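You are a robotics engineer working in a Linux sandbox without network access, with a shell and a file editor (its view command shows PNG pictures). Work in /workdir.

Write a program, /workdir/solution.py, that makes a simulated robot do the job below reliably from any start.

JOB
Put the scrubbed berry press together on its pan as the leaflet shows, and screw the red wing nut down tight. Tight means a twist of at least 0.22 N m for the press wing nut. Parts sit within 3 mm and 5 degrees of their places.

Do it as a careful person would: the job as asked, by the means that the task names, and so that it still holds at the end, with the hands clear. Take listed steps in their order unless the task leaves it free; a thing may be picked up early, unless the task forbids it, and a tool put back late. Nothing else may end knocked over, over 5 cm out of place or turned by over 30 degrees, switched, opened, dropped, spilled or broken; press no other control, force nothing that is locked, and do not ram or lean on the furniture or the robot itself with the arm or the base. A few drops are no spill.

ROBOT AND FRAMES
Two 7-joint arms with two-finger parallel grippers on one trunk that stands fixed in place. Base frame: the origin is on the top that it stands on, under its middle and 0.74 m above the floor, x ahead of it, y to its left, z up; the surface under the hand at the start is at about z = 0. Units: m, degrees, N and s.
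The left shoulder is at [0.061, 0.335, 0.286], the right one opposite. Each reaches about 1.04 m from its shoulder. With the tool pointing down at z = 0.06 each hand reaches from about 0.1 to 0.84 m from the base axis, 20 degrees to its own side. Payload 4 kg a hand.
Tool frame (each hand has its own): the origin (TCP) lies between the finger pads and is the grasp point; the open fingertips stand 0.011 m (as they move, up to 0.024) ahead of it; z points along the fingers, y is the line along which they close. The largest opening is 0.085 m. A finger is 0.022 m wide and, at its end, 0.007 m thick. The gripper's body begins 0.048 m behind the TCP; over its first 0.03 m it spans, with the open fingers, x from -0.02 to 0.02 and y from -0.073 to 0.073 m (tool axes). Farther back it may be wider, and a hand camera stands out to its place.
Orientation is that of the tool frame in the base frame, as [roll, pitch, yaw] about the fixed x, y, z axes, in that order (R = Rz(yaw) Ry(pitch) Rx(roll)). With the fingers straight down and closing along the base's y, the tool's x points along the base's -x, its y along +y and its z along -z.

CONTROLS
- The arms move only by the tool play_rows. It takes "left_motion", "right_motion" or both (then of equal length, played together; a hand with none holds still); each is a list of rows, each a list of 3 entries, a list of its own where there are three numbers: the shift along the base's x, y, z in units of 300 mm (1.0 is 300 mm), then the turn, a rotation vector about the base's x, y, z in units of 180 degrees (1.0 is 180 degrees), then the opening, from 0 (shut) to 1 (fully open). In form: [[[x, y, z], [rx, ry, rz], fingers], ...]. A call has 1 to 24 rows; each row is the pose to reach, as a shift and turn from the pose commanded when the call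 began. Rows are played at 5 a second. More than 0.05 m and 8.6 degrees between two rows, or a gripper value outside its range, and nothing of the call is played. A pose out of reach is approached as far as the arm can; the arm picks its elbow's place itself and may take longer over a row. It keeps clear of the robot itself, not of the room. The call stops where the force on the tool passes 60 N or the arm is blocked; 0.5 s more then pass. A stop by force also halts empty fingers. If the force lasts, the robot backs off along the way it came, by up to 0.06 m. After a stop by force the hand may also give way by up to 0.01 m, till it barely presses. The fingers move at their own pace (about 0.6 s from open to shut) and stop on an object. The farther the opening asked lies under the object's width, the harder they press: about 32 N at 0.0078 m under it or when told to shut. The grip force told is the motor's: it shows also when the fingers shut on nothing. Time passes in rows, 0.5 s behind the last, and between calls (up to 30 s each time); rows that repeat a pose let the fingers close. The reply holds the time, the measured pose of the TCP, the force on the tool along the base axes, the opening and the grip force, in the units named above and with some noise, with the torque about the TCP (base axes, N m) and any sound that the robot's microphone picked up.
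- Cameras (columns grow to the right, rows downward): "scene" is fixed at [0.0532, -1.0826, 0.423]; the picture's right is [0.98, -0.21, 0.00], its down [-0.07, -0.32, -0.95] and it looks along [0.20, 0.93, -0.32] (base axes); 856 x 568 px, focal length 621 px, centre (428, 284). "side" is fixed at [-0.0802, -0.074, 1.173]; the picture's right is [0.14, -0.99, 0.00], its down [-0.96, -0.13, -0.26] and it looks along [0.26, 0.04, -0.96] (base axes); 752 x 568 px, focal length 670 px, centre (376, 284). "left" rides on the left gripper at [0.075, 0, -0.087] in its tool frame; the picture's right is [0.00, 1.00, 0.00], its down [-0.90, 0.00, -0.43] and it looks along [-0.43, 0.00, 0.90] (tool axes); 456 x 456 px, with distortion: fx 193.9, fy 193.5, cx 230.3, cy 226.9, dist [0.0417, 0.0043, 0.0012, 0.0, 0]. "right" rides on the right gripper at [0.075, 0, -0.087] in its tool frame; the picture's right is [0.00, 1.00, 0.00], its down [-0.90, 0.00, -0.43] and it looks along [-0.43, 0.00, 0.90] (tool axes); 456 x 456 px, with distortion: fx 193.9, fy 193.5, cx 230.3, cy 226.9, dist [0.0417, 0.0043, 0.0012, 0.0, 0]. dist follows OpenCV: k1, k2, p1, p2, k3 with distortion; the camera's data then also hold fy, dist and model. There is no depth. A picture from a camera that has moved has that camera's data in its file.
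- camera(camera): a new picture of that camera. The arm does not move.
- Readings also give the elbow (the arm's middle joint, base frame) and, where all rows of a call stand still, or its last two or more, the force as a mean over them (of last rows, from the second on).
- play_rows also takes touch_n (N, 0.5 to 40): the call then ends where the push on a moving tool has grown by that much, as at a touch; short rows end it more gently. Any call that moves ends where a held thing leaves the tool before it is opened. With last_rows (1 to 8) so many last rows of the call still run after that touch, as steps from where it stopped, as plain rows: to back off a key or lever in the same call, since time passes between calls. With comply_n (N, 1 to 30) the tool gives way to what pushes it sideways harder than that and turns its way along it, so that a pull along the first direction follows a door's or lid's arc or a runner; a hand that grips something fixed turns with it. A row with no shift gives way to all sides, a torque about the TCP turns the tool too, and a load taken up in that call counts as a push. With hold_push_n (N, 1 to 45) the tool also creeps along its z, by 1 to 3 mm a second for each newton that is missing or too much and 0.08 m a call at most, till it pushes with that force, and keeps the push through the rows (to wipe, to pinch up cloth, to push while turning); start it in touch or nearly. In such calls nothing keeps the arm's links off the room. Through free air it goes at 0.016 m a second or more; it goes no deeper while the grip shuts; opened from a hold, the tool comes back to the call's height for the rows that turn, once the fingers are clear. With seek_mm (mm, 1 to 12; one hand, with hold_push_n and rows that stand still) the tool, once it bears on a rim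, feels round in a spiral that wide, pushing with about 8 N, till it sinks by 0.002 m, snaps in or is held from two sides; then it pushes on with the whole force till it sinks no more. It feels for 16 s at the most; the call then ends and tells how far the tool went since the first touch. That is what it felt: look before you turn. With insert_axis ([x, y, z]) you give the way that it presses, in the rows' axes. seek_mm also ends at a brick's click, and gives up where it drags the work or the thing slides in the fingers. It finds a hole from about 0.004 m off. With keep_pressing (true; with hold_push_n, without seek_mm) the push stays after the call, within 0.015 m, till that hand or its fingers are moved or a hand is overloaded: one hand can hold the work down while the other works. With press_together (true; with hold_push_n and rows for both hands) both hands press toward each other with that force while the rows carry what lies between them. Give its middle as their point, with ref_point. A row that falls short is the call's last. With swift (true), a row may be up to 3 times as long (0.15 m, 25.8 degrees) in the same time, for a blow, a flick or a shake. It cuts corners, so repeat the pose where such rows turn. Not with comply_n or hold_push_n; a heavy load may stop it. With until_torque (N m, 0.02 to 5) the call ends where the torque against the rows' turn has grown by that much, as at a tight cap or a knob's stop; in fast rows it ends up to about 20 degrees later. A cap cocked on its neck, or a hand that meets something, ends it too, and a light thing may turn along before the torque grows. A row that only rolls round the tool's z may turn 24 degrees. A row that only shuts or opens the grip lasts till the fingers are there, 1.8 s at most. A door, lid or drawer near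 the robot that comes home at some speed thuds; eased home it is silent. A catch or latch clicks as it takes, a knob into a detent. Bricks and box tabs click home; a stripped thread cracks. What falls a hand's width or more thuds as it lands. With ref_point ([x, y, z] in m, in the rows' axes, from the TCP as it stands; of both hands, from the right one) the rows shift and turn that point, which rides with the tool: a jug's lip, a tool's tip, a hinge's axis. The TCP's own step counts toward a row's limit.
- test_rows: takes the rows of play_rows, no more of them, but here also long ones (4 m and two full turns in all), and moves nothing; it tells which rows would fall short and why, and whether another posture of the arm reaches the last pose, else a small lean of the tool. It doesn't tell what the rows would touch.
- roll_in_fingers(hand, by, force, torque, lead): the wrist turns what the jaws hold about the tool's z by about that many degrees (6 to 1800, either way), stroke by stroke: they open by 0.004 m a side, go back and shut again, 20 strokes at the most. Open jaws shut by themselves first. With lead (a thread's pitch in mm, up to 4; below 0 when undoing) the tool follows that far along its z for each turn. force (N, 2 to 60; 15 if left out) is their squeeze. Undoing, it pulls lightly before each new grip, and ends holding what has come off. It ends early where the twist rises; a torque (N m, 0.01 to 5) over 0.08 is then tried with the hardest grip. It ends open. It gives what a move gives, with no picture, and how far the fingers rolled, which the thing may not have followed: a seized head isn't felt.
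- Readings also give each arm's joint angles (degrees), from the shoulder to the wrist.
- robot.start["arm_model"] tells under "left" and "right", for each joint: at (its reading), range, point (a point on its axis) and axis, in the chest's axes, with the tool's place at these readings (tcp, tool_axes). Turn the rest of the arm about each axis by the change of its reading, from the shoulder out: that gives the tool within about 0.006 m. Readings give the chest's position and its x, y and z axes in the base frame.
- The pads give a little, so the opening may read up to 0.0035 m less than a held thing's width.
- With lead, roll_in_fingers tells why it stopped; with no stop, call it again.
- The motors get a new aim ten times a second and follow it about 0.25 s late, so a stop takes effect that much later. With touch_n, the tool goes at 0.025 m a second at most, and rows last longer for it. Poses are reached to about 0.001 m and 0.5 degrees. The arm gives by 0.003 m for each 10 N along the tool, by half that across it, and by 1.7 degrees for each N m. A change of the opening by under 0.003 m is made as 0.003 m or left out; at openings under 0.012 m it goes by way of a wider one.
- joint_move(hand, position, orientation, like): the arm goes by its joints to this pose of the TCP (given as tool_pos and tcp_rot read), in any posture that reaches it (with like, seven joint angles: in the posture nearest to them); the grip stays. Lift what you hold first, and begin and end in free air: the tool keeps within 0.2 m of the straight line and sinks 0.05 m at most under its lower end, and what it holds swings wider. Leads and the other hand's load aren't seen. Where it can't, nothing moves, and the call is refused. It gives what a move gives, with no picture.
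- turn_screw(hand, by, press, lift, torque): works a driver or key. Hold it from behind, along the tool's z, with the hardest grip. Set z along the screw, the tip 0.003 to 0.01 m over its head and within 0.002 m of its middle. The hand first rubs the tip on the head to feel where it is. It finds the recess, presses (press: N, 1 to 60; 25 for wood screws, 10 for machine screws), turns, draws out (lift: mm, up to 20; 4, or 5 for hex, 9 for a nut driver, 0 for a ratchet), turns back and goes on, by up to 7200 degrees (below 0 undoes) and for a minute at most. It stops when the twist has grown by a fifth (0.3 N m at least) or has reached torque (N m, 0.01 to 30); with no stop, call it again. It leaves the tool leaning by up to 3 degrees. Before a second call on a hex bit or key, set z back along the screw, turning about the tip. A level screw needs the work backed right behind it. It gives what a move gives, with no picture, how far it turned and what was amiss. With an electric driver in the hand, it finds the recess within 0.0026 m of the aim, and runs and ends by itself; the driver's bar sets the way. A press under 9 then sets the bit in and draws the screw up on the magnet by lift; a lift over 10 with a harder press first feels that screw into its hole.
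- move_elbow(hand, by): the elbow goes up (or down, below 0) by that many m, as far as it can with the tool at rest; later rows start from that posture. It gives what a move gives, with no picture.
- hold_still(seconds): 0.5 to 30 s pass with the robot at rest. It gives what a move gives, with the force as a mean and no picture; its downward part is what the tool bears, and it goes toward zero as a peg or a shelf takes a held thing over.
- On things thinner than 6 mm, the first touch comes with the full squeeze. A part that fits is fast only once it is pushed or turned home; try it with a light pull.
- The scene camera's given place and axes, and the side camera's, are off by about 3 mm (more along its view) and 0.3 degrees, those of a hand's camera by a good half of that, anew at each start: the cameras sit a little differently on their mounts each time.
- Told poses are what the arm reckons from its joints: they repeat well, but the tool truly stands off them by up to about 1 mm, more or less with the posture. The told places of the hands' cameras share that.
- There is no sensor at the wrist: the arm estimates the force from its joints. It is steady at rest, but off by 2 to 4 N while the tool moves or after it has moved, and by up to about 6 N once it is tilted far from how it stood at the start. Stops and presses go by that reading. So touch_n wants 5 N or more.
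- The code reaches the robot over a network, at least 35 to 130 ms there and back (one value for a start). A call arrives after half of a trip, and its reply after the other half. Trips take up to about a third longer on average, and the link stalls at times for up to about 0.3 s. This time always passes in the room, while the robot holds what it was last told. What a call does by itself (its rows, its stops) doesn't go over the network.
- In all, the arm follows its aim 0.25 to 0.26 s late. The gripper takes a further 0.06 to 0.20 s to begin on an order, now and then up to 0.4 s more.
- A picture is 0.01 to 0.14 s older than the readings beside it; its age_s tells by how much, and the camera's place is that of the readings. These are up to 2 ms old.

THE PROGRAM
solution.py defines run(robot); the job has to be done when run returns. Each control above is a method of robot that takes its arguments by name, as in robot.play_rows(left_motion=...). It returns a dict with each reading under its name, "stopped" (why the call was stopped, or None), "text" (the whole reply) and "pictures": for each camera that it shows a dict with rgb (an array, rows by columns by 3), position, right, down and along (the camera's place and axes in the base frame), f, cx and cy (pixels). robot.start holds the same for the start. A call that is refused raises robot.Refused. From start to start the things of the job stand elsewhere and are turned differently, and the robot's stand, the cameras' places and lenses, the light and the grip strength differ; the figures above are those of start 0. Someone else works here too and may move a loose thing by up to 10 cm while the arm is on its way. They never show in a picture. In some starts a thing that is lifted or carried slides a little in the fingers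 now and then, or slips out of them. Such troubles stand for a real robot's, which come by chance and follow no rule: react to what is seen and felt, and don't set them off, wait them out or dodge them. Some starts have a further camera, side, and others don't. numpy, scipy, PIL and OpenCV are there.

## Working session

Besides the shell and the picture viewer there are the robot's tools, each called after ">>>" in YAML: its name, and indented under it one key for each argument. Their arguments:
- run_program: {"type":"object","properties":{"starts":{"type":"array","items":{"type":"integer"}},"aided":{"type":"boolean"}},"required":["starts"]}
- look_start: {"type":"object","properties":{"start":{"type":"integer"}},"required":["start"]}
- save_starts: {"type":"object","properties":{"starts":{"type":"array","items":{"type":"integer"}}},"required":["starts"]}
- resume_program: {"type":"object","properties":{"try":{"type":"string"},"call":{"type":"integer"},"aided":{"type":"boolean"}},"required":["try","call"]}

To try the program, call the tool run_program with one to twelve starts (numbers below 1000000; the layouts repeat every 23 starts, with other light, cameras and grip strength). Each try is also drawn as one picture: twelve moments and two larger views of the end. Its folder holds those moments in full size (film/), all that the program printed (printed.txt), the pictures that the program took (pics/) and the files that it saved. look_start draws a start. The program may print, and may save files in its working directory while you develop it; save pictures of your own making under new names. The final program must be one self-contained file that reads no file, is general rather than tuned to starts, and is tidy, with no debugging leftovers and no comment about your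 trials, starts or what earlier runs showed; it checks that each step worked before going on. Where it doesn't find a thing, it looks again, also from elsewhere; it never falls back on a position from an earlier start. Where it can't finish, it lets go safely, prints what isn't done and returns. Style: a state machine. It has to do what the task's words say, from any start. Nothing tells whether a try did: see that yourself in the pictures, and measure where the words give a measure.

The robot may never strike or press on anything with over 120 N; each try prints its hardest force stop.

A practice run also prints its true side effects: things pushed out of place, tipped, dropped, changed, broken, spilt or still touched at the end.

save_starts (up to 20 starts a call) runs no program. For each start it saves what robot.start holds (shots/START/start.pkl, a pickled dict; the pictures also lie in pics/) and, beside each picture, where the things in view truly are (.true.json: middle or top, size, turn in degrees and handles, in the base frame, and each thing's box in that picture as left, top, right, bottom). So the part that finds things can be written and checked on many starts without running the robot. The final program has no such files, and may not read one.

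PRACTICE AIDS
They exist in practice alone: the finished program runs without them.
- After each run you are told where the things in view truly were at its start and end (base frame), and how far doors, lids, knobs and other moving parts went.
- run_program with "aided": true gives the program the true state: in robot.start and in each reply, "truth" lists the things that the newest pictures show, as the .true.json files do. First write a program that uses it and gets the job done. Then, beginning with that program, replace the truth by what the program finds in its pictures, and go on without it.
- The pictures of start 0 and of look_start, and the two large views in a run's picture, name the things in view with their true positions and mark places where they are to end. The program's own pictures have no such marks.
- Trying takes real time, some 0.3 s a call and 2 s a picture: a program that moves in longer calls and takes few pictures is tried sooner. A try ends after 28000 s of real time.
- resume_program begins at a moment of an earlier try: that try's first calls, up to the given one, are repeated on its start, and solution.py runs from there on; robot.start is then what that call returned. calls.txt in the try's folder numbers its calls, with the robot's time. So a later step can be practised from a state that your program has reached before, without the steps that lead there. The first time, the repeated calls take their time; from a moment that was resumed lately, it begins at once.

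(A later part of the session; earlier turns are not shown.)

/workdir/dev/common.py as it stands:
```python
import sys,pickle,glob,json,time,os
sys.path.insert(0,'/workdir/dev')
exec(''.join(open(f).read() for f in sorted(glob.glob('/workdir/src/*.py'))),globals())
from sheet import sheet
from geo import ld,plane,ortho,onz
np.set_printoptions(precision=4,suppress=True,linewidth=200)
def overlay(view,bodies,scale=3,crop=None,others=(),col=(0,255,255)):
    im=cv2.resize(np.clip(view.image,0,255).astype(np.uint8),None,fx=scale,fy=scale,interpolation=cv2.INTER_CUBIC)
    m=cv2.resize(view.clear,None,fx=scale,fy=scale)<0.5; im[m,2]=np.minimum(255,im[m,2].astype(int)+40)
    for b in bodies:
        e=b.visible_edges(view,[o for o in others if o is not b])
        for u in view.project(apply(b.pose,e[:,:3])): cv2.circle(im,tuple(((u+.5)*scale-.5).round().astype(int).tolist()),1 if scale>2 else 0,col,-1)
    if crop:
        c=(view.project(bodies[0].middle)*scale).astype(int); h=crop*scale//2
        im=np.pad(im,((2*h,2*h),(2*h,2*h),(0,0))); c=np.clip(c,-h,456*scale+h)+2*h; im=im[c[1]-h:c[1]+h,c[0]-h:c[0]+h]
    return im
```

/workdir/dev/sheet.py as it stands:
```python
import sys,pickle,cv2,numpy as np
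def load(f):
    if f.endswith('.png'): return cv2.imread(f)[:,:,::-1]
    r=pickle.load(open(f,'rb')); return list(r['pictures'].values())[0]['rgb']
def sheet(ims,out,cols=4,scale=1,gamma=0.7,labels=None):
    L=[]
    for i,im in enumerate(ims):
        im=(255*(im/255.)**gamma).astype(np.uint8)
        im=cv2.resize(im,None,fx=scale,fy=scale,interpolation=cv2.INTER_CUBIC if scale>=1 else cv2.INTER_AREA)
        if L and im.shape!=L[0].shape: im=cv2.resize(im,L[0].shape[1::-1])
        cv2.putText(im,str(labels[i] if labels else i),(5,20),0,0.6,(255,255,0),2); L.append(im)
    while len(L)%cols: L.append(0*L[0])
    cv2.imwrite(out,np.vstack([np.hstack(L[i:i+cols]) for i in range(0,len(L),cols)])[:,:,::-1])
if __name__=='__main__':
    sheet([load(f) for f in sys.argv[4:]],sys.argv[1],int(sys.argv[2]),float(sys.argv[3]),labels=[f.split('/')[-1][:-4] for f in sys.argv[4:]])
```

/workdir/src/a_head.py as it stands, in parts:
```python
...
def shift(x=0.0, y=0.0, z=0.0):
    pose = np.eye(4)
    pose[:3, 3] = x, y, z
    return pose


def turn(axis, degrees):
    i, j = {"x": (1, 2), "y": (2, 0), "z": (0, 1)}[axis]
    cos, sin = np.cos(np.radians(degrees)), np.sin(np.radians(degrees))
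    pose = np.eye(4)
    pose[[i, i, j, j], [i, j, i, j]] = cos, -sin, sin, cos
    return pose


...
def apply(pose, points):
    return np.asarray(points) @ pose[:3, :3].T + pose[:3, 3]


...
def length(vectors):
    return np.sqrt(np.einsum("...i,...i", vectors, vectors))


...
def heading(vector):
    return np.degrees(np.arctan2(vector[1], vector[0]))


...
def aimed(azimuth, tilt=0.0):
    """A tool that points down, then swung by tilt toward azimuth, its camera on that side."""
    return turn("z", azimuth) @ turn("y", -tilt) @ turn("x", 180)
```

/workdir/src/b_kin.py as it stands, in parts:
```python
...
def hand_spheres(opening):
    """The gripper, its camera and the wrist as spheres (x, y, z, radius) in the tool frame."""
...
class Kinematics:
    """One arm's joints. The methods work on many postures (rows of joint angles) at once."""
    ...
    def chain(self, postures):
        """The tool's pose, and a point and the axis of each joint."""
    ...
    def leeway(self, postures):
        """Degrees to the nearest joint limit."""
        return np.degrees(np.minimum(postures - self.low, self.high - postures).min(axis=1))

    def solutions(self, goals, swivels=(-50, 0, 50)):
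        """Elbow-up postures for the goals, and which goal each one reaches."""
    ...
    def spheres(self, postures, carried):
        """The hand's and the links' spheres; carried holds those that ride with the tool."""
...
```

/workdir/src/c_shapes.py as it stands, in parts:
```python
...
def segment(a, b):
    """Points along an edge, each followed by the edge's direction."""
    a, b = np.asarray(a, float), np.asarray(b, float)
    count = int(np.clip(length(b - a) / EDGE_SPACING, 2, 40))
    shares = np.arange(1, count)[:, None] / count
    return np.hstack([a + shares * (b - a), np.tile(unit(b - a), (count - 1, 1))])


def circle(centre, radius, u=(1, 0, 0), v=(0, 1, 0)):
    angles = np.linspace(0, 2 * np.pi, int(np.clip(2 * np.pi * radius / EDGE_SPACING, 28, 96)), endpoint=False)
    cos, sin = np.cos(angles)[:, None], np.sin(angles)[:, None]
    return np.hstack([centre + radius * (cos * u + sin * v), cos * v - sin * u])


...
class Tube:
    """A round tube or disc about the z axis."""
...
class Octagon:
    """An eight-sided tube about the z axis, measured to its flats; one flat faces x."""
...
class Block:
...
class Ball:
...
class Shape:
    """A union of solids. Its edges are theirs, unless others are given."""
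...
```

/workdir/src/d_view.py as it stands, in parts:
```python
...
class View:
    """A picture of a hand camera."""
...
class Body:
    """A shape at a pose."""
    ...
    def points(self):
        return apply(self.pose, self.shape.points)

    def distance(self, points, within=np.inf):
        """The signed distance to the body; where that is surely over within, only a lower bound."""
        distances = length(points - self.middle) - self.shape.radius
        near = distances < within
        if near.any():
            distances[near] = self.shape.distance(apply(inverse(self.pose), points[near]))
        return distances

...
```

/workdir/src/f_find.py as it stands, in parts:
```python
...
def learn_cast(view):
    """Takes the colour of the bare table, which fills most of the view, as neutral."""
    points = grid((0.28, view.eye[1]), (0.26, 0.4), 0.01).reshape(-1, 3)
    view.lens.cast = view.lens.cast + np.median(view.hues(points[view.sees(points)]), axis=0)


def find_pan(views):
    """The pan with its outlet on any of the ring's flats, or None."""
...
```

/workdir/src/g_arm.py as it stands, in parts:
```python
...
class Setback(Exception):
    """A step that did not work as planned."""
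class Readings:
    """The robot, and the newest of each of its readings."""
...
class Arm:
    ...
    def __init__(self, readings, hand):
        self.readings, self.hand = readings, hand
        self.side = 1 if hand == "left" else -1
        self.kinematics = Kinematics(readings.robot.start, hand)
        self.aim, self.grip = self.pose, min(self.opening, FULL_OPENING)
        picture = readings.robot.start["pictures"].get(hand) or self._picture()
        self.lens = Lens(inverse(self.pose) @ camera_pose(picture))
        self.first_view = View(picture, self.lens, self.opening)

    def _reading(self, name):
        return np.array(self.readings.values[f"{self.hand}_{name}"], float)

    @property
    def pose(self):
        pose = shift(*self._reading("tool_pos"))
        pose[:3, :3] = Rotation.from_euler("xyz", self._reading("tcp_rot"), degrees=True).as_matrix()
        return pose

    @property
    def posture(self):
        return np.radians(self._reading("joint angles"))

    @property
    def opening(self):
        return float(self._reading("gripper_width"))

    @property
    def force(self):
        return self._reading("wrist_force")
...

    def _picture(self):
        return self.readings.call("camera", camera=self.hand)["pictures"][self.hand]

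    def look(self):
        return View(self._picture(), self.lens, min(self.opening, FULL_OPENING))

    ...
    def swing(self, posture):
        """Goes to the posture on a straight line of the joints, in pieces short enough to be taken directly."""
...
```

```bash
cd /workdir
python3 - <<'E'
import sys; sys.path.insert(0,'dev')
from common import *
st=pickle.load(open('shots/0/start.pkl','rb'))
print(st['arm_model']['left']); print(st['text'][:1500]); print(st.keys())
E
head -30 runs/008_start21/calls.txt; ls runs/008_start21 | head -20; tail -30 runs/008_start21/printed.txt | sort | uniq -c | head
```

```text
{'at': [8.88, 8.11, -30.59, 82.91, 4.14, 90.03, 140.72], 'range': [[-175.0, 175.0], [-126.0, 126.0], [-175.0, 175.0], [2.0, 145.0], [-175.0, 175.0], [-117.0, 117.0], [-175.0, 175.0]], 'point': [[0.06, 0.33, -0.1283], [0.0608, 0.3353, 0.0], [0.0912, 0.337, 0.2083], [0.1165, 0.3275, 0.417], [0.2739, 0.1908, 0.4178], [0.3559, 0.1237, 0.418], [0.3559, 0.1235, 0.2505]], 'axis': [[0.0, 0.0, -1.0], [0.1544, 0.988, 0.0], [0.1395, -0.0218, 0.99], [0.6307, 0.7727, -0.0718], [0.7747, -0.6323, 0.0015], [0.6323, 0.7747, 0.0003], [0.001, -0.0004, -1.0]], 'slides': [False, False, False, False, False, False, False], 'tcp': [0.3561, 0.1234, 0.1085], 'tool_axes': [[-1.0, -0.0011, -0.001], [-0.0011, 1.0, -0.0004], [0.001, -0.0004, -1.0]]}
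time_s: 0.0
left_tool_pos: [0.3561, 0.1234, 0.3943]
left_tcp_rot: [-180.0, 0.1, -179.9]
left_wrist_force: [0.0, 0.0, 0.0]
left_ft_torque: [0.0, 0.0, 0.0]
left_gripper_width: 0.0851
left_grip_force: 0.0
left_joint angles: [8.9, 8.1, -30.6, 82.9, 4.1, 90.0, 140.7]
left_elbow: [0.116, 0.328, 0.703]
right_tool_pos: [0.4191, -0.1895, 0.3283]
right_tcp_rot: [180.0, 0.0, -180.0]
right_wrist_force: [0.0, 0.0, 0.0]
right_ft_torque: [0.0, 0.0, 0.0]
right_gripper_width: 0.0851
right_grip_force: 0.1
right_joint angles: [-25.8, 22.1, -67.0, 89.2, 20.5, 82.3, 137.4]
right_elbow: [0.194, -0.4049, 0.6779]
chest position: [-0.0, -0.0001, 0.2859]
chest axes: [[1.0, 0.0, 0.0], [0.0, 1.0, 0.0], [0.0, 0.0, 1.0]]
dict_keys(['stopped', 'text', 'time_s', 'left_tool_pos', 'left_tcp_rot', 'left_wrist_force', 'left_ft_torque', 'left_gripper_width', 'left_grip_force', 'left_joint angles', 'left_elbow', 'right_tool_pos', 'right_tcp_rot', 'right_wrist_force', 'right_ft_torque', 'right_gripper_width', 'right_grip_force', 'right_joint angles', 'right_elbow', 'chest position', 'chest axes', 'pictures', 'arm_model'])
1 3.0 s play_rows
2 6.0 s play_rows
3 9.8 s play_rows
4 13.5 s play_rows
5 15.0 s play_rows
6 16.0 s play_rows
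7 17.4 s play_rows
8 17.5 s camera
9 18.7 s play_rows
10 18.7 s camera
11 20.5 s play_rows
12 22.7 s play_rows
13 23.9 s play_rows
14 25.9 s play_rows
15 26.6 s play_rows
16 28.2 s play_rows
17 28.3 s camera
18 28.4 s camera
19 29.6 s play_rows
20 29.6 s camera
21 31.2 s play_rows
22 33.3 s play_rows
23 34.5 s play_rows
24 36.7 s play_rows
25 37.9 s play_rows
26 38.8 s play_rows
27 40.9 s play_rows
28 42.6 s play_rows
29 44.0 s play_rows
30 44.1 s camera
calls.txt
collar_005_right.pkl
collar_006_right.pkl
collar_007_left.pkl
collar_008_right.pkl
collar_009_left.pkl
drain_000_right.pkl
drain_001_right.pkl
drain_002_left.pkl
drain_003_right.pkl
drain_004_left.pkl
film.png
hoop_019_left.pkl
hoop_020_left.pkl
hoop_021_left.pkl
hoop_022_left.pkl
hoop_023_right.pkl
hoop_024_right.pkl
nut_010_right.pkl
nut_011_right.pkl
     30 
```

```bash
cd /workdir; cat > src/e_parts.py <<'E'


# ---------------------------------------------------------------- the press and its parts

FLOOR = 0.050
RING_TOP = 0.066
SPINDLE_TOP = 0.186
OUTLET = 0.090
POCKET = 0.056
POCKET_ANGLES = range(0, 360, 45)

# The pan's frame lies on the table under the spindle, its x axis toward the outlet.
SPINDLE = Tube(0, 0.007, FLOOR, SPINDLE_TOP)
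PAN = Shape(
    Tube(0, 0.115, 0.044, FLOOR), Tube(0.108, 0.115, FLOOR, 0.068), Octagon(0.0463, 0.0663, FLOOR, RING_TOP), SPINDLE,
    Tube(0, 0.014, 0.015, FLOOR, at=(OUTLET, 0)),
    *[Block(size, turn("z", angle) @ shift(*middle)) for angle in (60, 180, 300)
      for size, middle in (((0.05, 0.026, 0.01), (0.116, 0, 0.005)), ((0.03, 0.016, 0.044), (0.102, 0, 0.022)))],
    edges=[circle([0, 0, 0.068], 0.108)] + [
        segment(*apply(turn("z", angle), [(flat, -half, RING_TOP), (flat, half, RING_TOP)]))
        for flat, half in ((0.0463, 0.017), (0.0503, 0.016), (0.0618, 0.016), (0.0663, 0.025))
        for angle in POCKET_ANGLES])

# The leaflet's frame lies under the middle of its lower edge, its x axis toward the back.
LEAFLET_FACE = turn("y", 29) @ shift(z=0.1485)
LEAFLET = Shape(Block((0.004, 0.42, 0.297), LEAFLET_FACE), Block((0.19, 0.42, 0.004), shift(0.095, 0, 0.002)),
                Block((0.1, 0.3, 0.17), shift(0.14, 0, 0.085)))

TRUNK = Shape(Tube(0, 0.052, 0, 0.047), Tube(0, 0.042, 0, 0.085), Block((0.19, 0.054, 0.024), shift(-0.016, 0.006, 0.091)),
              Rod((0, 0, 0.1), (-0.155, 0, 0.72), 0.018), Ball((-0.11, 0, 0.83), 0.15))
E
cat > src/h_world.py <<'E'


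# ---------------------------------------------------------------- planning

HOVER = 0.31


class World:
    """What stands on the bench, as far as it is known. The bench and its pan stand in a corner of the room."""

    CORNER = np.array([0.46, 0.615])
    BERTH = 0.012

    def __init__(self, arms, pan):
        self.arms, self.pan = arms, pan
        self.furniture = [Body(TRUNK, np.eye(4))] + [arm.base for arm in arms]
        self.things = []

    def occluders(self, *but):
        return [body for body in (self.pan, *self.furniture, *self.things) if body not in but]

    def gaps(self, spheres, arm, ignore=()):
        """How much room each set of spheres has. What is not part of the job gets a wider berth."""
        centres, radii = spheres[..., :3], spheres[..., 3]
        within = radii + 0.06
        distances = [(self.pan.pose[:2, 3] + self.CORNER - centres[..., :2]).min(axis=-1) - self.BERTH]
        distances += [body.distance(centres, within) - self.BERTH
                      for body in self.furniture + [other.body for other in self.arms if other is not arm]
                      if body not in ignore]
        distances += [body.distance(centres, within) - 0.001 for body in (self.pan, *self.things) if body not in ignore]
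        gaps = (np.minimum.reduce(distances) - radii).min(axis=-1)
        return np.where((centres[..., 2] > 1.3 * radii - 0.002).all(axis=-1), gaps, -1.0)

    def risks(self, arm, postures, carried, ignore=()):
        """For each posture how tight it is (0 to 1, or infinite) for the hand, for the links and for the joints."""
        hand, links = arm.kinematics.spheres(postures, carried)
        own = length(hand[:, :, None, :3] - links[:, None, :4, :3]) - hand[:, :, None, 3] - links[:, None, :4, 3]
        room = np.column_stack([self.gaps(hand, arm, ignore) / 0.008,
                                np.minimum(self.gaps(links, arm, [arm.base]), own.min(axis=(1, 2))) / 0.025,
                                (arm.kinematics.leeway(postures) - 3) / 10])
        return np.where(room > 0, np.exp(-np.abs(room)), np.inf)

    def best_posture(self, arm, goals, carried, costs=0.0):
        """The safest near posture that holds one of the goals, or None."""
        postures, which = arm.kinematics.solutions(goals)
        if not len(postures):
            return None
        total = (self.risks(arm, postures, carried).sum(axis=1) + np.broadcast_to(costs, len(goals))[which]
                 + travel_cost(arm.posture, postures))
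        return postures[total.argmin()] if np.isfinite(total.min()) else None

    def route(self, arm, goal, carried):
        """Postures to swing through, the goal last."""
        start = arm.posture
        lowest = min(arm.pose[2, 3], arm.kinematics.pose(goal)[2, 3]) - 0.03

        def clear(a, b):
            postures = np.linspace(a, b, int(np.abs(b - a).max() / 0.07) + 3)[1:-1]
            risks = self.risks(arm, postures, carried)[:, :2]
            return risks.max() < 0.6 and arm.kinematics.chain(postures)[0][:, 2, 3].min() > lowest

        if clear(start, goal):
            return [goal]
        random = np.random.default_rng(0)
        trees = [[[start]], [[goal]]]
        for attempt in range(400):
            near, far = trees[attempt % 2], trees[1 - attempt % 2]
            spread = np.radians([30, 20, 30, 20, 30, 25, 40]) * (0.5 + attempt / 150)
            via = np.clip(start + random.random(7) * (goal - start) + spread * random.normal(size=7),
                          arm.kinematics.low + 0.1, arm.kinematics.high - 0.1)
            branch, other = (min(tree, key=lambda path: length(path[-1] - via)) for tree in (near, far))
            if clear(branch[-1], via):
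                near.append(branch + [via])
                if clear(via, other[-1]):
                    path = branch + [via] + other[::-1]
                    return (path[::-1] if attempt % 2 else path)[1:]
        raise Setback("no way leads there")


def travel_cost(posture, postures):
    return 0.06 * np.abs(postures - posture) @ [1, 1, 1, 1, 1, 1, 0.4]
E
python3 - <<'E'
import re
p='/workdir/src/g_arm.py'
s=open(p).read()
s=s.replace('''        self.first_view = View(picture, self.lens, self.opening)
''','''        self.first_view = View(picture, self.lens, self.opening)
        foot = self.kinematics.points[0, :2]
        self.base = Body(Shape(Tube(0, 0.055, 0, 0.22, foot), Ball([*foot, self.kinematics.shoulder[2]], 0.085)),
                         np.eye(4))
''')
s=s.replace('''    def _picture(self):''','''    @property
    def body(self):
        """The whole arm as an obstacle."""
        (tool,), (points,), _ = self.kinematics.chain(self.posture[None])
        palm = apply(tool, (0, 0, -0.11))
        return Body(Shape(Rod(points[1], points[3], 0.065), Rod(points[3], points[5], 0.06), Rod(points[5], palm, 0.06),
                          Ball(palm, 0.11), Ball(apply(tool, (0, 0, -0.03)), 0.08)), np.eye(4))

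    def _picture(self):''')
open(p,'w').write(s)
E
cat > dev/hook.py <<'E'


# ---- dev hook
import pickle as _pickle, time as _time, traceback as _tb
np.set_printoptions(precision=4, suppress=True, linewidth=220)
class _Logged:
    def __init__(s, robot):
        s.robot, s.start, s.Refused, s.n = robot, robot.start, robot.Refused, 0
        s.f = open('log.pkl', 'wb'); _pickle.dump(('start', {}, robot.start), s.f); s.t0 = _time.time()
    def __getattr__(s, name):
        def call(**kw):
            s.n += 1; t = _time.time()
            try:
                r = getattr(s.robot, name)(**kw)
            except s.robot.Refused as e:
                _pickle.dump((name, kw, str(e)), s.f); print('   #%d' % s.n, name, 'REFUSED', e); raise
            _pickle.dump((name, kw, r), s.f); s.f.flush()
            h = kw.get('hand') or kw.get('camera') or ('left' if 'left_motion' in kw else 'right')
            o = {k: v for k, v in kw.items() if not k.endswith('motion') and k not in ('hand', 'position', 'orientation')}
            if 'like' in o: o['like'] = np.round(o['like']).astype(int).tolist()
            if h + '_tool_pos' in r:
                known = set(s.start) | {'truth'}
                extra = {k: v for k, v in r.items() if k not in known and 'mean' not in k}
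                print('   #%d %.1fs(%d)' % (s.n, r['time_s'], _time.time() - s.t0), name[:5], h[0], len(kw.get(h + '_motion', '')), o or '', r[h + '_tool_pos'], r[h + '_tcp_rot'], 'F', r[h + '_wrist_force'], 'T', r[h + '_ft_torque'],
                      'w', r[h + '_gripper_width'], r[h + '_grip_force'], 'q', np.round(r[h + '_joint angles']).astype(int).tolist(), r['stopped'] or '', extra or '', list(r['pictures']) or '')
            else:
                print('   #%d' % s.n, name, o, '' if name == 'camera' else r['text'][:300])
            return r
        return call
_run = run
def run(robot):
    try:
        _run(_Logged(robot))
    except Exception:
        print(_tb.format_exc())
    print('cpu', _time.process_time())
    print('\n' * 3000)
E
cat > build.sh <<'E'
#!/bin/bash
# ./build.sh            -> final program
# ./build.sh dev [file] -> with the logging hook (and an experiment that redefines run)
cd /workdir
cat src/*.py > solution.py
if [ "$1" = dev ]; then [ -n "$2" ] && cat "$2" >> solution.py; cat dev/hook.py >> solution.py; fi
python3 -m py_compile solution.py && wc -l solution.py
E
chmod +x build.sh
cat > dev/x2.py <<'E'


def travel(world, arm, posture, carried):
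    for via in world.route(arm, posture, carried):
        arm.swing(via)


def camera_over(arm, point, azimuths, tilt):
    goals = np.array([aimed(azimuth, tilt) for azimuth in azimuths])
    goals[:, :3, 3] = point - goals[:, :3, :3] @ arm.lens.mount[:3, 3]
    return goals


def run(robot):
    readings = Readings(robot)
    arms = [Arm(readings, hand) for hand in ("left", "right")]
    views = [arm.first_view for arm in arms]
    for view in views:
        learn_cast(view)
    pan = find_pan(views)
    print('pan', pan.pose[:3, 3], heading(pan.pose[:3, 0]))
    world = World(arms, pan)
    centre = pan.pose[:3, 3]
    world.things.append(Body(Shape(Block((0.25, 0.9, 0.27), shift(0.34, 0.1, 0.135)), Block((0.1, 0.9, 0.12), shift(0.2, 0.1, 0.06))), shift(*centre)))
    hand = hand_spheres(FULL_OPENING)

    def park(arm):
        spot = np.array([0.3, arm.side * 0.33 if arm.side > 0 else centre[1] - 0.45, 0.42])
        if arm.side > 0:
            spot[1] = max(0.3, centre[1] + 0.42)
        goals = np.array([shift(*spot) @ aimed(a) for a in range(0, 360, 30)])
        travel(world, arm, world.best_posture(arm, goals, hand), hand)

    park(arms[0])
    for arm in arms[::-1]:
        outward = heading(centre - arm.kinematics.shoulder)
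        for k, (az, tilt, z, back) in enumerate([(-120, 0, 0.33, 0.06), (-40, 15, 0.4, 0.0), (40, 0, 0.33, 0.06), (120, 15, 0.4, 0.0)]):
            az = outward + az * arm.side
            eye = centre + [back * np.cos(np.radians(az)), back * np.sin(np.radians(az)), z]
            posture = world.best_posture(arm, camera_over(arm, eye, [az - 10, az, az + 10], tilt), hand)
            print('calib', arm.hand, k, posture is not None)
            if posture is not None:
                travel(world, arm, posture, hand)
                arm.look()
        spots = [(0.16, 0.1), (0.16, 0.2), (0.42, 0.2), (0.45, 0.42), (0.25, 0.45)]
        for x, y in spots[1:]:
            eye = np.array([x, centre[1] + arm.side * y, 0.42])
            goals = np.concatenate([camera_over(arm, eye, range(0, 360, 30), tilt) for tilt in (10, 25)])
            posture = world.best_posture(arm, goals, hand)
            print('survey', arm.hand, eye, posture is not None)
            if posture is not None:
                travel(world, arm, posture, hand)
                arm.look()
        park(arm)
E
cat > dev/fake.py <<'E'
"""A kinematic stand-in for dry runs of the planning code."""
from common import *
class Fake:
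    class Refused(Exception): pass
    def __init__(s,start):
        s.start=start; s.v=dict(start); s.k={h:Kinematics(start,h) for h in('left','right')}; s.n=0
    def setq(s,h,q):
        T=s.k[h].pose(q); s.v[h+'_joint angles']=np.degrees(q).tolist(); s.v[h+'_tool_pos']=T[:3,3].tolist(); s.v[h+'_tcp_rot']=Rotation.from_matrix(T[:3,:3]).as_euler('xyz',degrees=True).tolist()
    def joint_move(s,hand,position,orientation,like):
        s.n+=1; s.setq(hand,np.radians(like)); print('  jm',hand,np.round(like),np.round(position,3)); return dict(s.v)
    def camera(s,camera): return {'pictures':{camera:s.start['pictures'][camera]}}
E
cat > /tmp/t.py <<'E'
import sys; sys.path.insert(0,'/workdir/dev')
from fake import *
import fake,common
exec(open('/workdir/dev/x2.py').read(),vars(common))
for s in (0,19):
    t=time.time(); f=Fake(pickle.load(open(f'/workdir/shots/{s}/start.pkl','rb'))); common.run(f); print(f.n,time.time()-t)
E
python3 /tmp/t.py
```

```text
pan [ 0.3148 -0.1263  0.    ] 179.8810529305905
  jm left [  7. -10.   0.  94.   0.  95. 143.] [0.3  0.3  0.42]
calib right 0 True
  jm right [ -8.  11. -50. 111.  10.  62. 103.] [ 0.322 -0.144  0.242]
calib right 1 True
  jm right [-39.  -5. -50. 114. -20.  68.  86.] [ 0.313 -0.175  0.296]
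calib right 2 True
  jm right [ -6.   9. -50. 113.   8.  61. -38.] [ 0.301 -0.138  0.242]
calib right 3 True
  jm right [ 25.  11. -25. 105.  10.  71. -84.] [ 0.305 -0.112  0.263]
  jm right [  57.   13.    0.   96.   12.   81. -130.] [ 0.3   -0.08   0.296]
survey right [ 0.16   -0.3263  0.42  ] True
  jm right [ 68. -13.  23. 107.  15.  88. -10.] [ 0.272 -0.235  0.365]
  jm right [ 79. -39.  46. 118.  17.  95. 111.] [ 0.21  -0.356  0.321]
survey right [ 0.42   -0.3263  0.42  ] True
  jm right [ 48. -10.  50. 111.   3.  67.  32.] [ 0.369 -0.355  0.321]
survey right [ 0.45   -0.5463  0.42  ] True
  jm right [ 17.   4.  50. 102.  -4.  65.   4.] [ 0.4   -0.517  0.321]
survey right [ 0.25   -0.5763  0.42  ] True
  jm right [-11. -13.  50. 112.   2.  72.  60.] [ 0.192 -0.576  0.321]
  jm right [-1.  4. 50. 83. -3. 95. 51.] [ 0.3   -0.576  0.42 ]
calib left 0 True
  jm left [ 33.  11.   0.  85.   0.  84. 128.] [0.388 0.117 0.357]
  jm left [ 59.  31.   0.  76.   0.  73. 112.] [ 0.328 -0.114  0.243]
calib left 1 True
  jm left [ 48.  21.   0.  85. -14.  68.  68.] [ 0.333 -0.08   0.296]
calib left 2 True
  jm left [ 62.  30.   0.  78.   0.  72. -41.] [ 0.301 -0.121  0.243]
calib left 3 True
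  jm left [  73.   39.    0.   54.   13.   95. -121.] [ 0.282 -0.163  0.296]
survey left [0.16   0.0737 0.42  ] True
  jm left [  83.    7.    0.   97.    6.   84. -144.] [0.131 0.023 0.321]
survey left [0.42   0.0737 0.42  ] True
  jm left [ 50.  14.   0.  89.  10.  76. -82.] [0.37  0.045 0.321]
survey left [0.45   0.2937 0.42  ] True
  jm left [ 29.   8.   0. 102.  27.  71. -99.] [0.435 0.267 0.309]
survey left [0.25   0.3237 0.42  ] True
  jm left [  22.   -5.    0.  110.    6.   83. -144.] [0.279 0.273 0.321]
  jm left [   7.  -10.    0.   94.    0.   95. -127.] [0.3  0.3  0.42]
22 0.9276683330535889
pan [0.3143 0.1719 0.    ] -179.9000776960668
  jm left [  -5.    6.   50.   81.   -5.   95. -126.] [0.3   0.592 0.42 ]
calib right 0 True
  jm right [ 63.  40.   0.  60.  -0.  80. 131.] [0.326 0.186 0.243]
calib right 1 True
  jm right [ 51.  26.   0.  77. -14.  71.  66.] [0.335 0.127 0.297]
calib right 2 True
  jm right [ 63.  35.   0.  70.  -0.  75. -29.] [0.308 0.154 0.243]
calib right 3 True
  jm right [  73.   50.    0.   32.   12.  107. -127.] [0.286 0.212 0.297]
survey right [ 0.16   -0.0281  0.42  ] True
  jm right [ 62.  26.   0.  68.   1.  92. -13.] [0.282 0.082 0.336]
  jm right [ 51.   2.   0. 103. -10.  77. 101.] [ 0.21  -0.056  0.321]
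survey right [ 0.42   -0.0281  0.42  ] True
  jm right [34.  8.  0. 95. -5. 67. 28.] [ 0.392 -0.079  0.321]
survey right [ 0.45   -0.2481  0.42  ] True
  jm right [  5.  -1.   0. 106.  -5.  66.  27.] [ 0.4   -0.278  0.321]
survey right [ 0.25   -0.2781  0.42  ] True
  jm right [-11.  -7.   0. 112.  -8.  82. 132.] [ 0.28  -0.328  0.321]
  jm right [ 12.  -9.   0.  94.   0.  95. 138.] [ 0.3   -0.278  0.42 ]
calib left 0 True
  jm left [13.  6. 25. 97. -2. 78.  3.] [0.405 0.385 0.326]
  jm left [ 31.   6.   0. 113.  -0.  61. 132.] [0.332 0.167 0.243]
calib left 1 True
  jm left [  7.  -8.   0. 118. -16.  67.  82.] [0.307 0.221 0.297]
calib left 2 True
  jm left [ 32.   1.   0. 118.  -0.  61. -29.] [0.299 0.182 0.243]
calib left 3 True
  jm left [  51.    9.    0.  100.   12.   80. -132.] [0.304 0.123 0.297]
survey left [0.16   0.3719 0.42  ] True
  jm left [   4.  -15.    0.  117.    4.   87. -154.] [0.211 0.343 0.321]
survey left [0.42   0.3719 0.42  ] True
  jm left [  11.    9.    0.   95.   10.   78. -103.] [0.421 0.313 0.321]
survey left [0.45   0.5919 0.42  ] True
  jm left [-21.  15.   0.  87.  10.  75. -71.] [0.451 0.533 0.321]
survey left [0.25   0.6219 0.42  ] True
  jm left [-39.   1.   0. 103.  10.  74. -84.] [0.28  0.572 0.321]
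  jm left [-48.   6.   0.  80.  -0.  95. -72.] [0.3   0.592 0.42 ]
21 0.9504764080047607
```

```bash
cd /workdir; ./build.sh dev dev/x2.py
```

```text
956 solution.py
```

>>> run_program:
  starts: [0,19]
  aided: true

```text
start 0: the program ran to its end; ended at 80 s after 38 calls; force stops 0; side effects: none; picture: runs/009_start0/film.png
truly, at the start (base frame, m): outlet strainer middle [0.116, -0.115, 0.018], turned -11.0 degrees; drain plate middle [0.23, -0.389, 0.01], turned -20.0 degrees; wooden press plate middle [0.192, -0.564, 0.015], turned 39.0 degrees; spacer block middle [0.468, -0.235, 0.011], turned -9.0 degrees; spacer block middle [0.437, -0.318, 0.011], turned -116.0 degrees; spacer block middle [0.349, -0.556, 0.011], turned -2.0 degrees; thrust collar middle [0.143, -0.203, 0.005], turned 23.0 degrees; oak stave middle [0.197, 0.141, 0.054], turned -98.0 degrees; oak stave middle [0.243, 0.135, 0.054], turned -98.0 degrees; oak stave middle [0.288, 0.128, 0.054], turned -98.0 degrees; oak stave middle [0.334, 0.122, 0.054], turned -98.0 degrees; oak stave middle [0.188, 0.076, 0.054], turned -98.0 degrees; oak stave middle [0.234, 0.069, 0.054], turned -98.0 degrees; oak stave middle [0.279, 0.063, 0.054], turned -98.0 degrees; oak stave middle [0.325, 0.057, 0.054], turned -98.0 degrees; basket hoop middle [0.286, 0.307, 0.022], turned -79.0 degrees
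truly, at the end (base frame, m): outlet strainer middle [0.116, -0.115, 0.018], turned -11.0 degrees; drain plate middle [0.23, -0.389, 0.01], turned -20.0 degrees; wooden press plate middle [0.192, -0.564, 0.015], turned 39.0 degrees; spacer block middle [0.468, -0.235, 0.011], turned -9.0 degrees; spacer block middle [0.437, -0.318, 0.011], turned -116.0 degrees; spacer block middle [0.349, -0.556, 0.011], turned -2.0 degrees; thrust collar middle [0.143, -0.203, 0.005], turned 23.0 degrees; oak stave middle [0.197, 0.141, 0.054], turned -98.0 degrees; oak stave middle [0.243, 0.135, 0.054], turned -98.0 degrees; oak stave middle [0.288, 0.128, 0.054], turned -98.0 degrees; oak stave middle [0.334, 0.122, 0.054], turned -98.0 degrees; oak stave middle [0.188, 0.076, 0.054], turned -98.0 degrees; oak stave middle [0.234, 0.069, 0.054], turned -98.0 degrees; oak stave middle [0.279, 0.063, 0.054], turned -98.0 degrees; oak stave middle [0.325, 0.057, 0.054], turned -98.0 degrees; basket hoop middle [0.286, 0.307, 0.022], turned -79.0 degrees

start 19: the program ran to its end; ended at 91 s after 37 calls; force stops 0; side effects: none; picture: runs/009_start19/film.png
truly, at the start (base frame, m): outlet strainer middle [0.198, 0.075, 0.018], turned -39.0 degrees; drain plate middle [0.089, -0.121, 0.01], turned 27.0 degrees; wooden press plate middle [0.227, -0.278, 0.015], turned -161.0 degrees; spacer block middle [0.626, -0.143, 0.011], turned 163.0 degrees; spacer block middle [0.493, 0.006, 0.011], turned 169.0 degrees; spacer block middle [0.128, 0.168, 0.011], turned 176.0 degrees; thrust collar middle [0.41, -0.187, 0.005], turned -94.0 degrees; oak stave middle [0.189, 0.444, 0.054], turned -91.0 degrees; oak stave middle [0.235, 0.443, 0.054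], turned -91.0 degrees; oak stave middle [0.281, 0.442, 0.054], turned -91.0 degrees; oak stave middle [0.327, 0.441, 0.054], turned -91.0 degrees; oak stave middle [0.188, 0.378, 0.054], turned -91.0 degrees; oak stave middle [0.234, 0.377, 0.054], turned -91.0 degrees; oak stave middle [0.28, 0.376, 0.054], turned -91.0 degrees; oak stave middle [0.326, 0.375, 0.054], turned -91.0 degrees; basket hoop middle [0.274, 0.598, 0.022], turned -79.0 degrees
truly, at the end (base frame, m): outlet strainer middle [0.198, 0.075, 0.018], turned -39.0 degrees; drain plate middle [0.089, -0.121, 0.01], turned 27.0 degrees; wooden press plate middle [0.227, -0.278, 0.015], turned -161.0 degrees; spacer block middle [0.626, -0.143, 0.011], turned 163.0 degrees; spacer block middle [0.493, 0.006, 0.011], turned 169.0 degrees; spacer block middle [0.128, 0.168, 0.011], turned 176.0 degrees; thrust collar middle [0.41, -0.187, 0.005], turned -94.0 degrees; oak stave middle [0.189, 0.444, 0.054], turned -91.0 degrees; oak stave middle [0.235, 0.443, 0.054], turned -91.0 degrees; oak stave middle [0.281, 0.442, 0.054], turned -91.0 degrees; oak stave middle [0.327, 0.441, 0.054], turned -91.0 degrees; oak stave middle [0.188, 0.378, 0.054], turned -91.0 degrees; oak stave middle [0.234, 0.377, 0.054], turned -91.0 degrees; oak stave middle [0.28, 0.376, 0.054], turned -91.0 degrees; oak stave middle [0.326, 0.375, 0.054], turned -91.0 degrees; basket hoop middle [0.274, 0.598, 0.022], turned -79.0 degrees
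```

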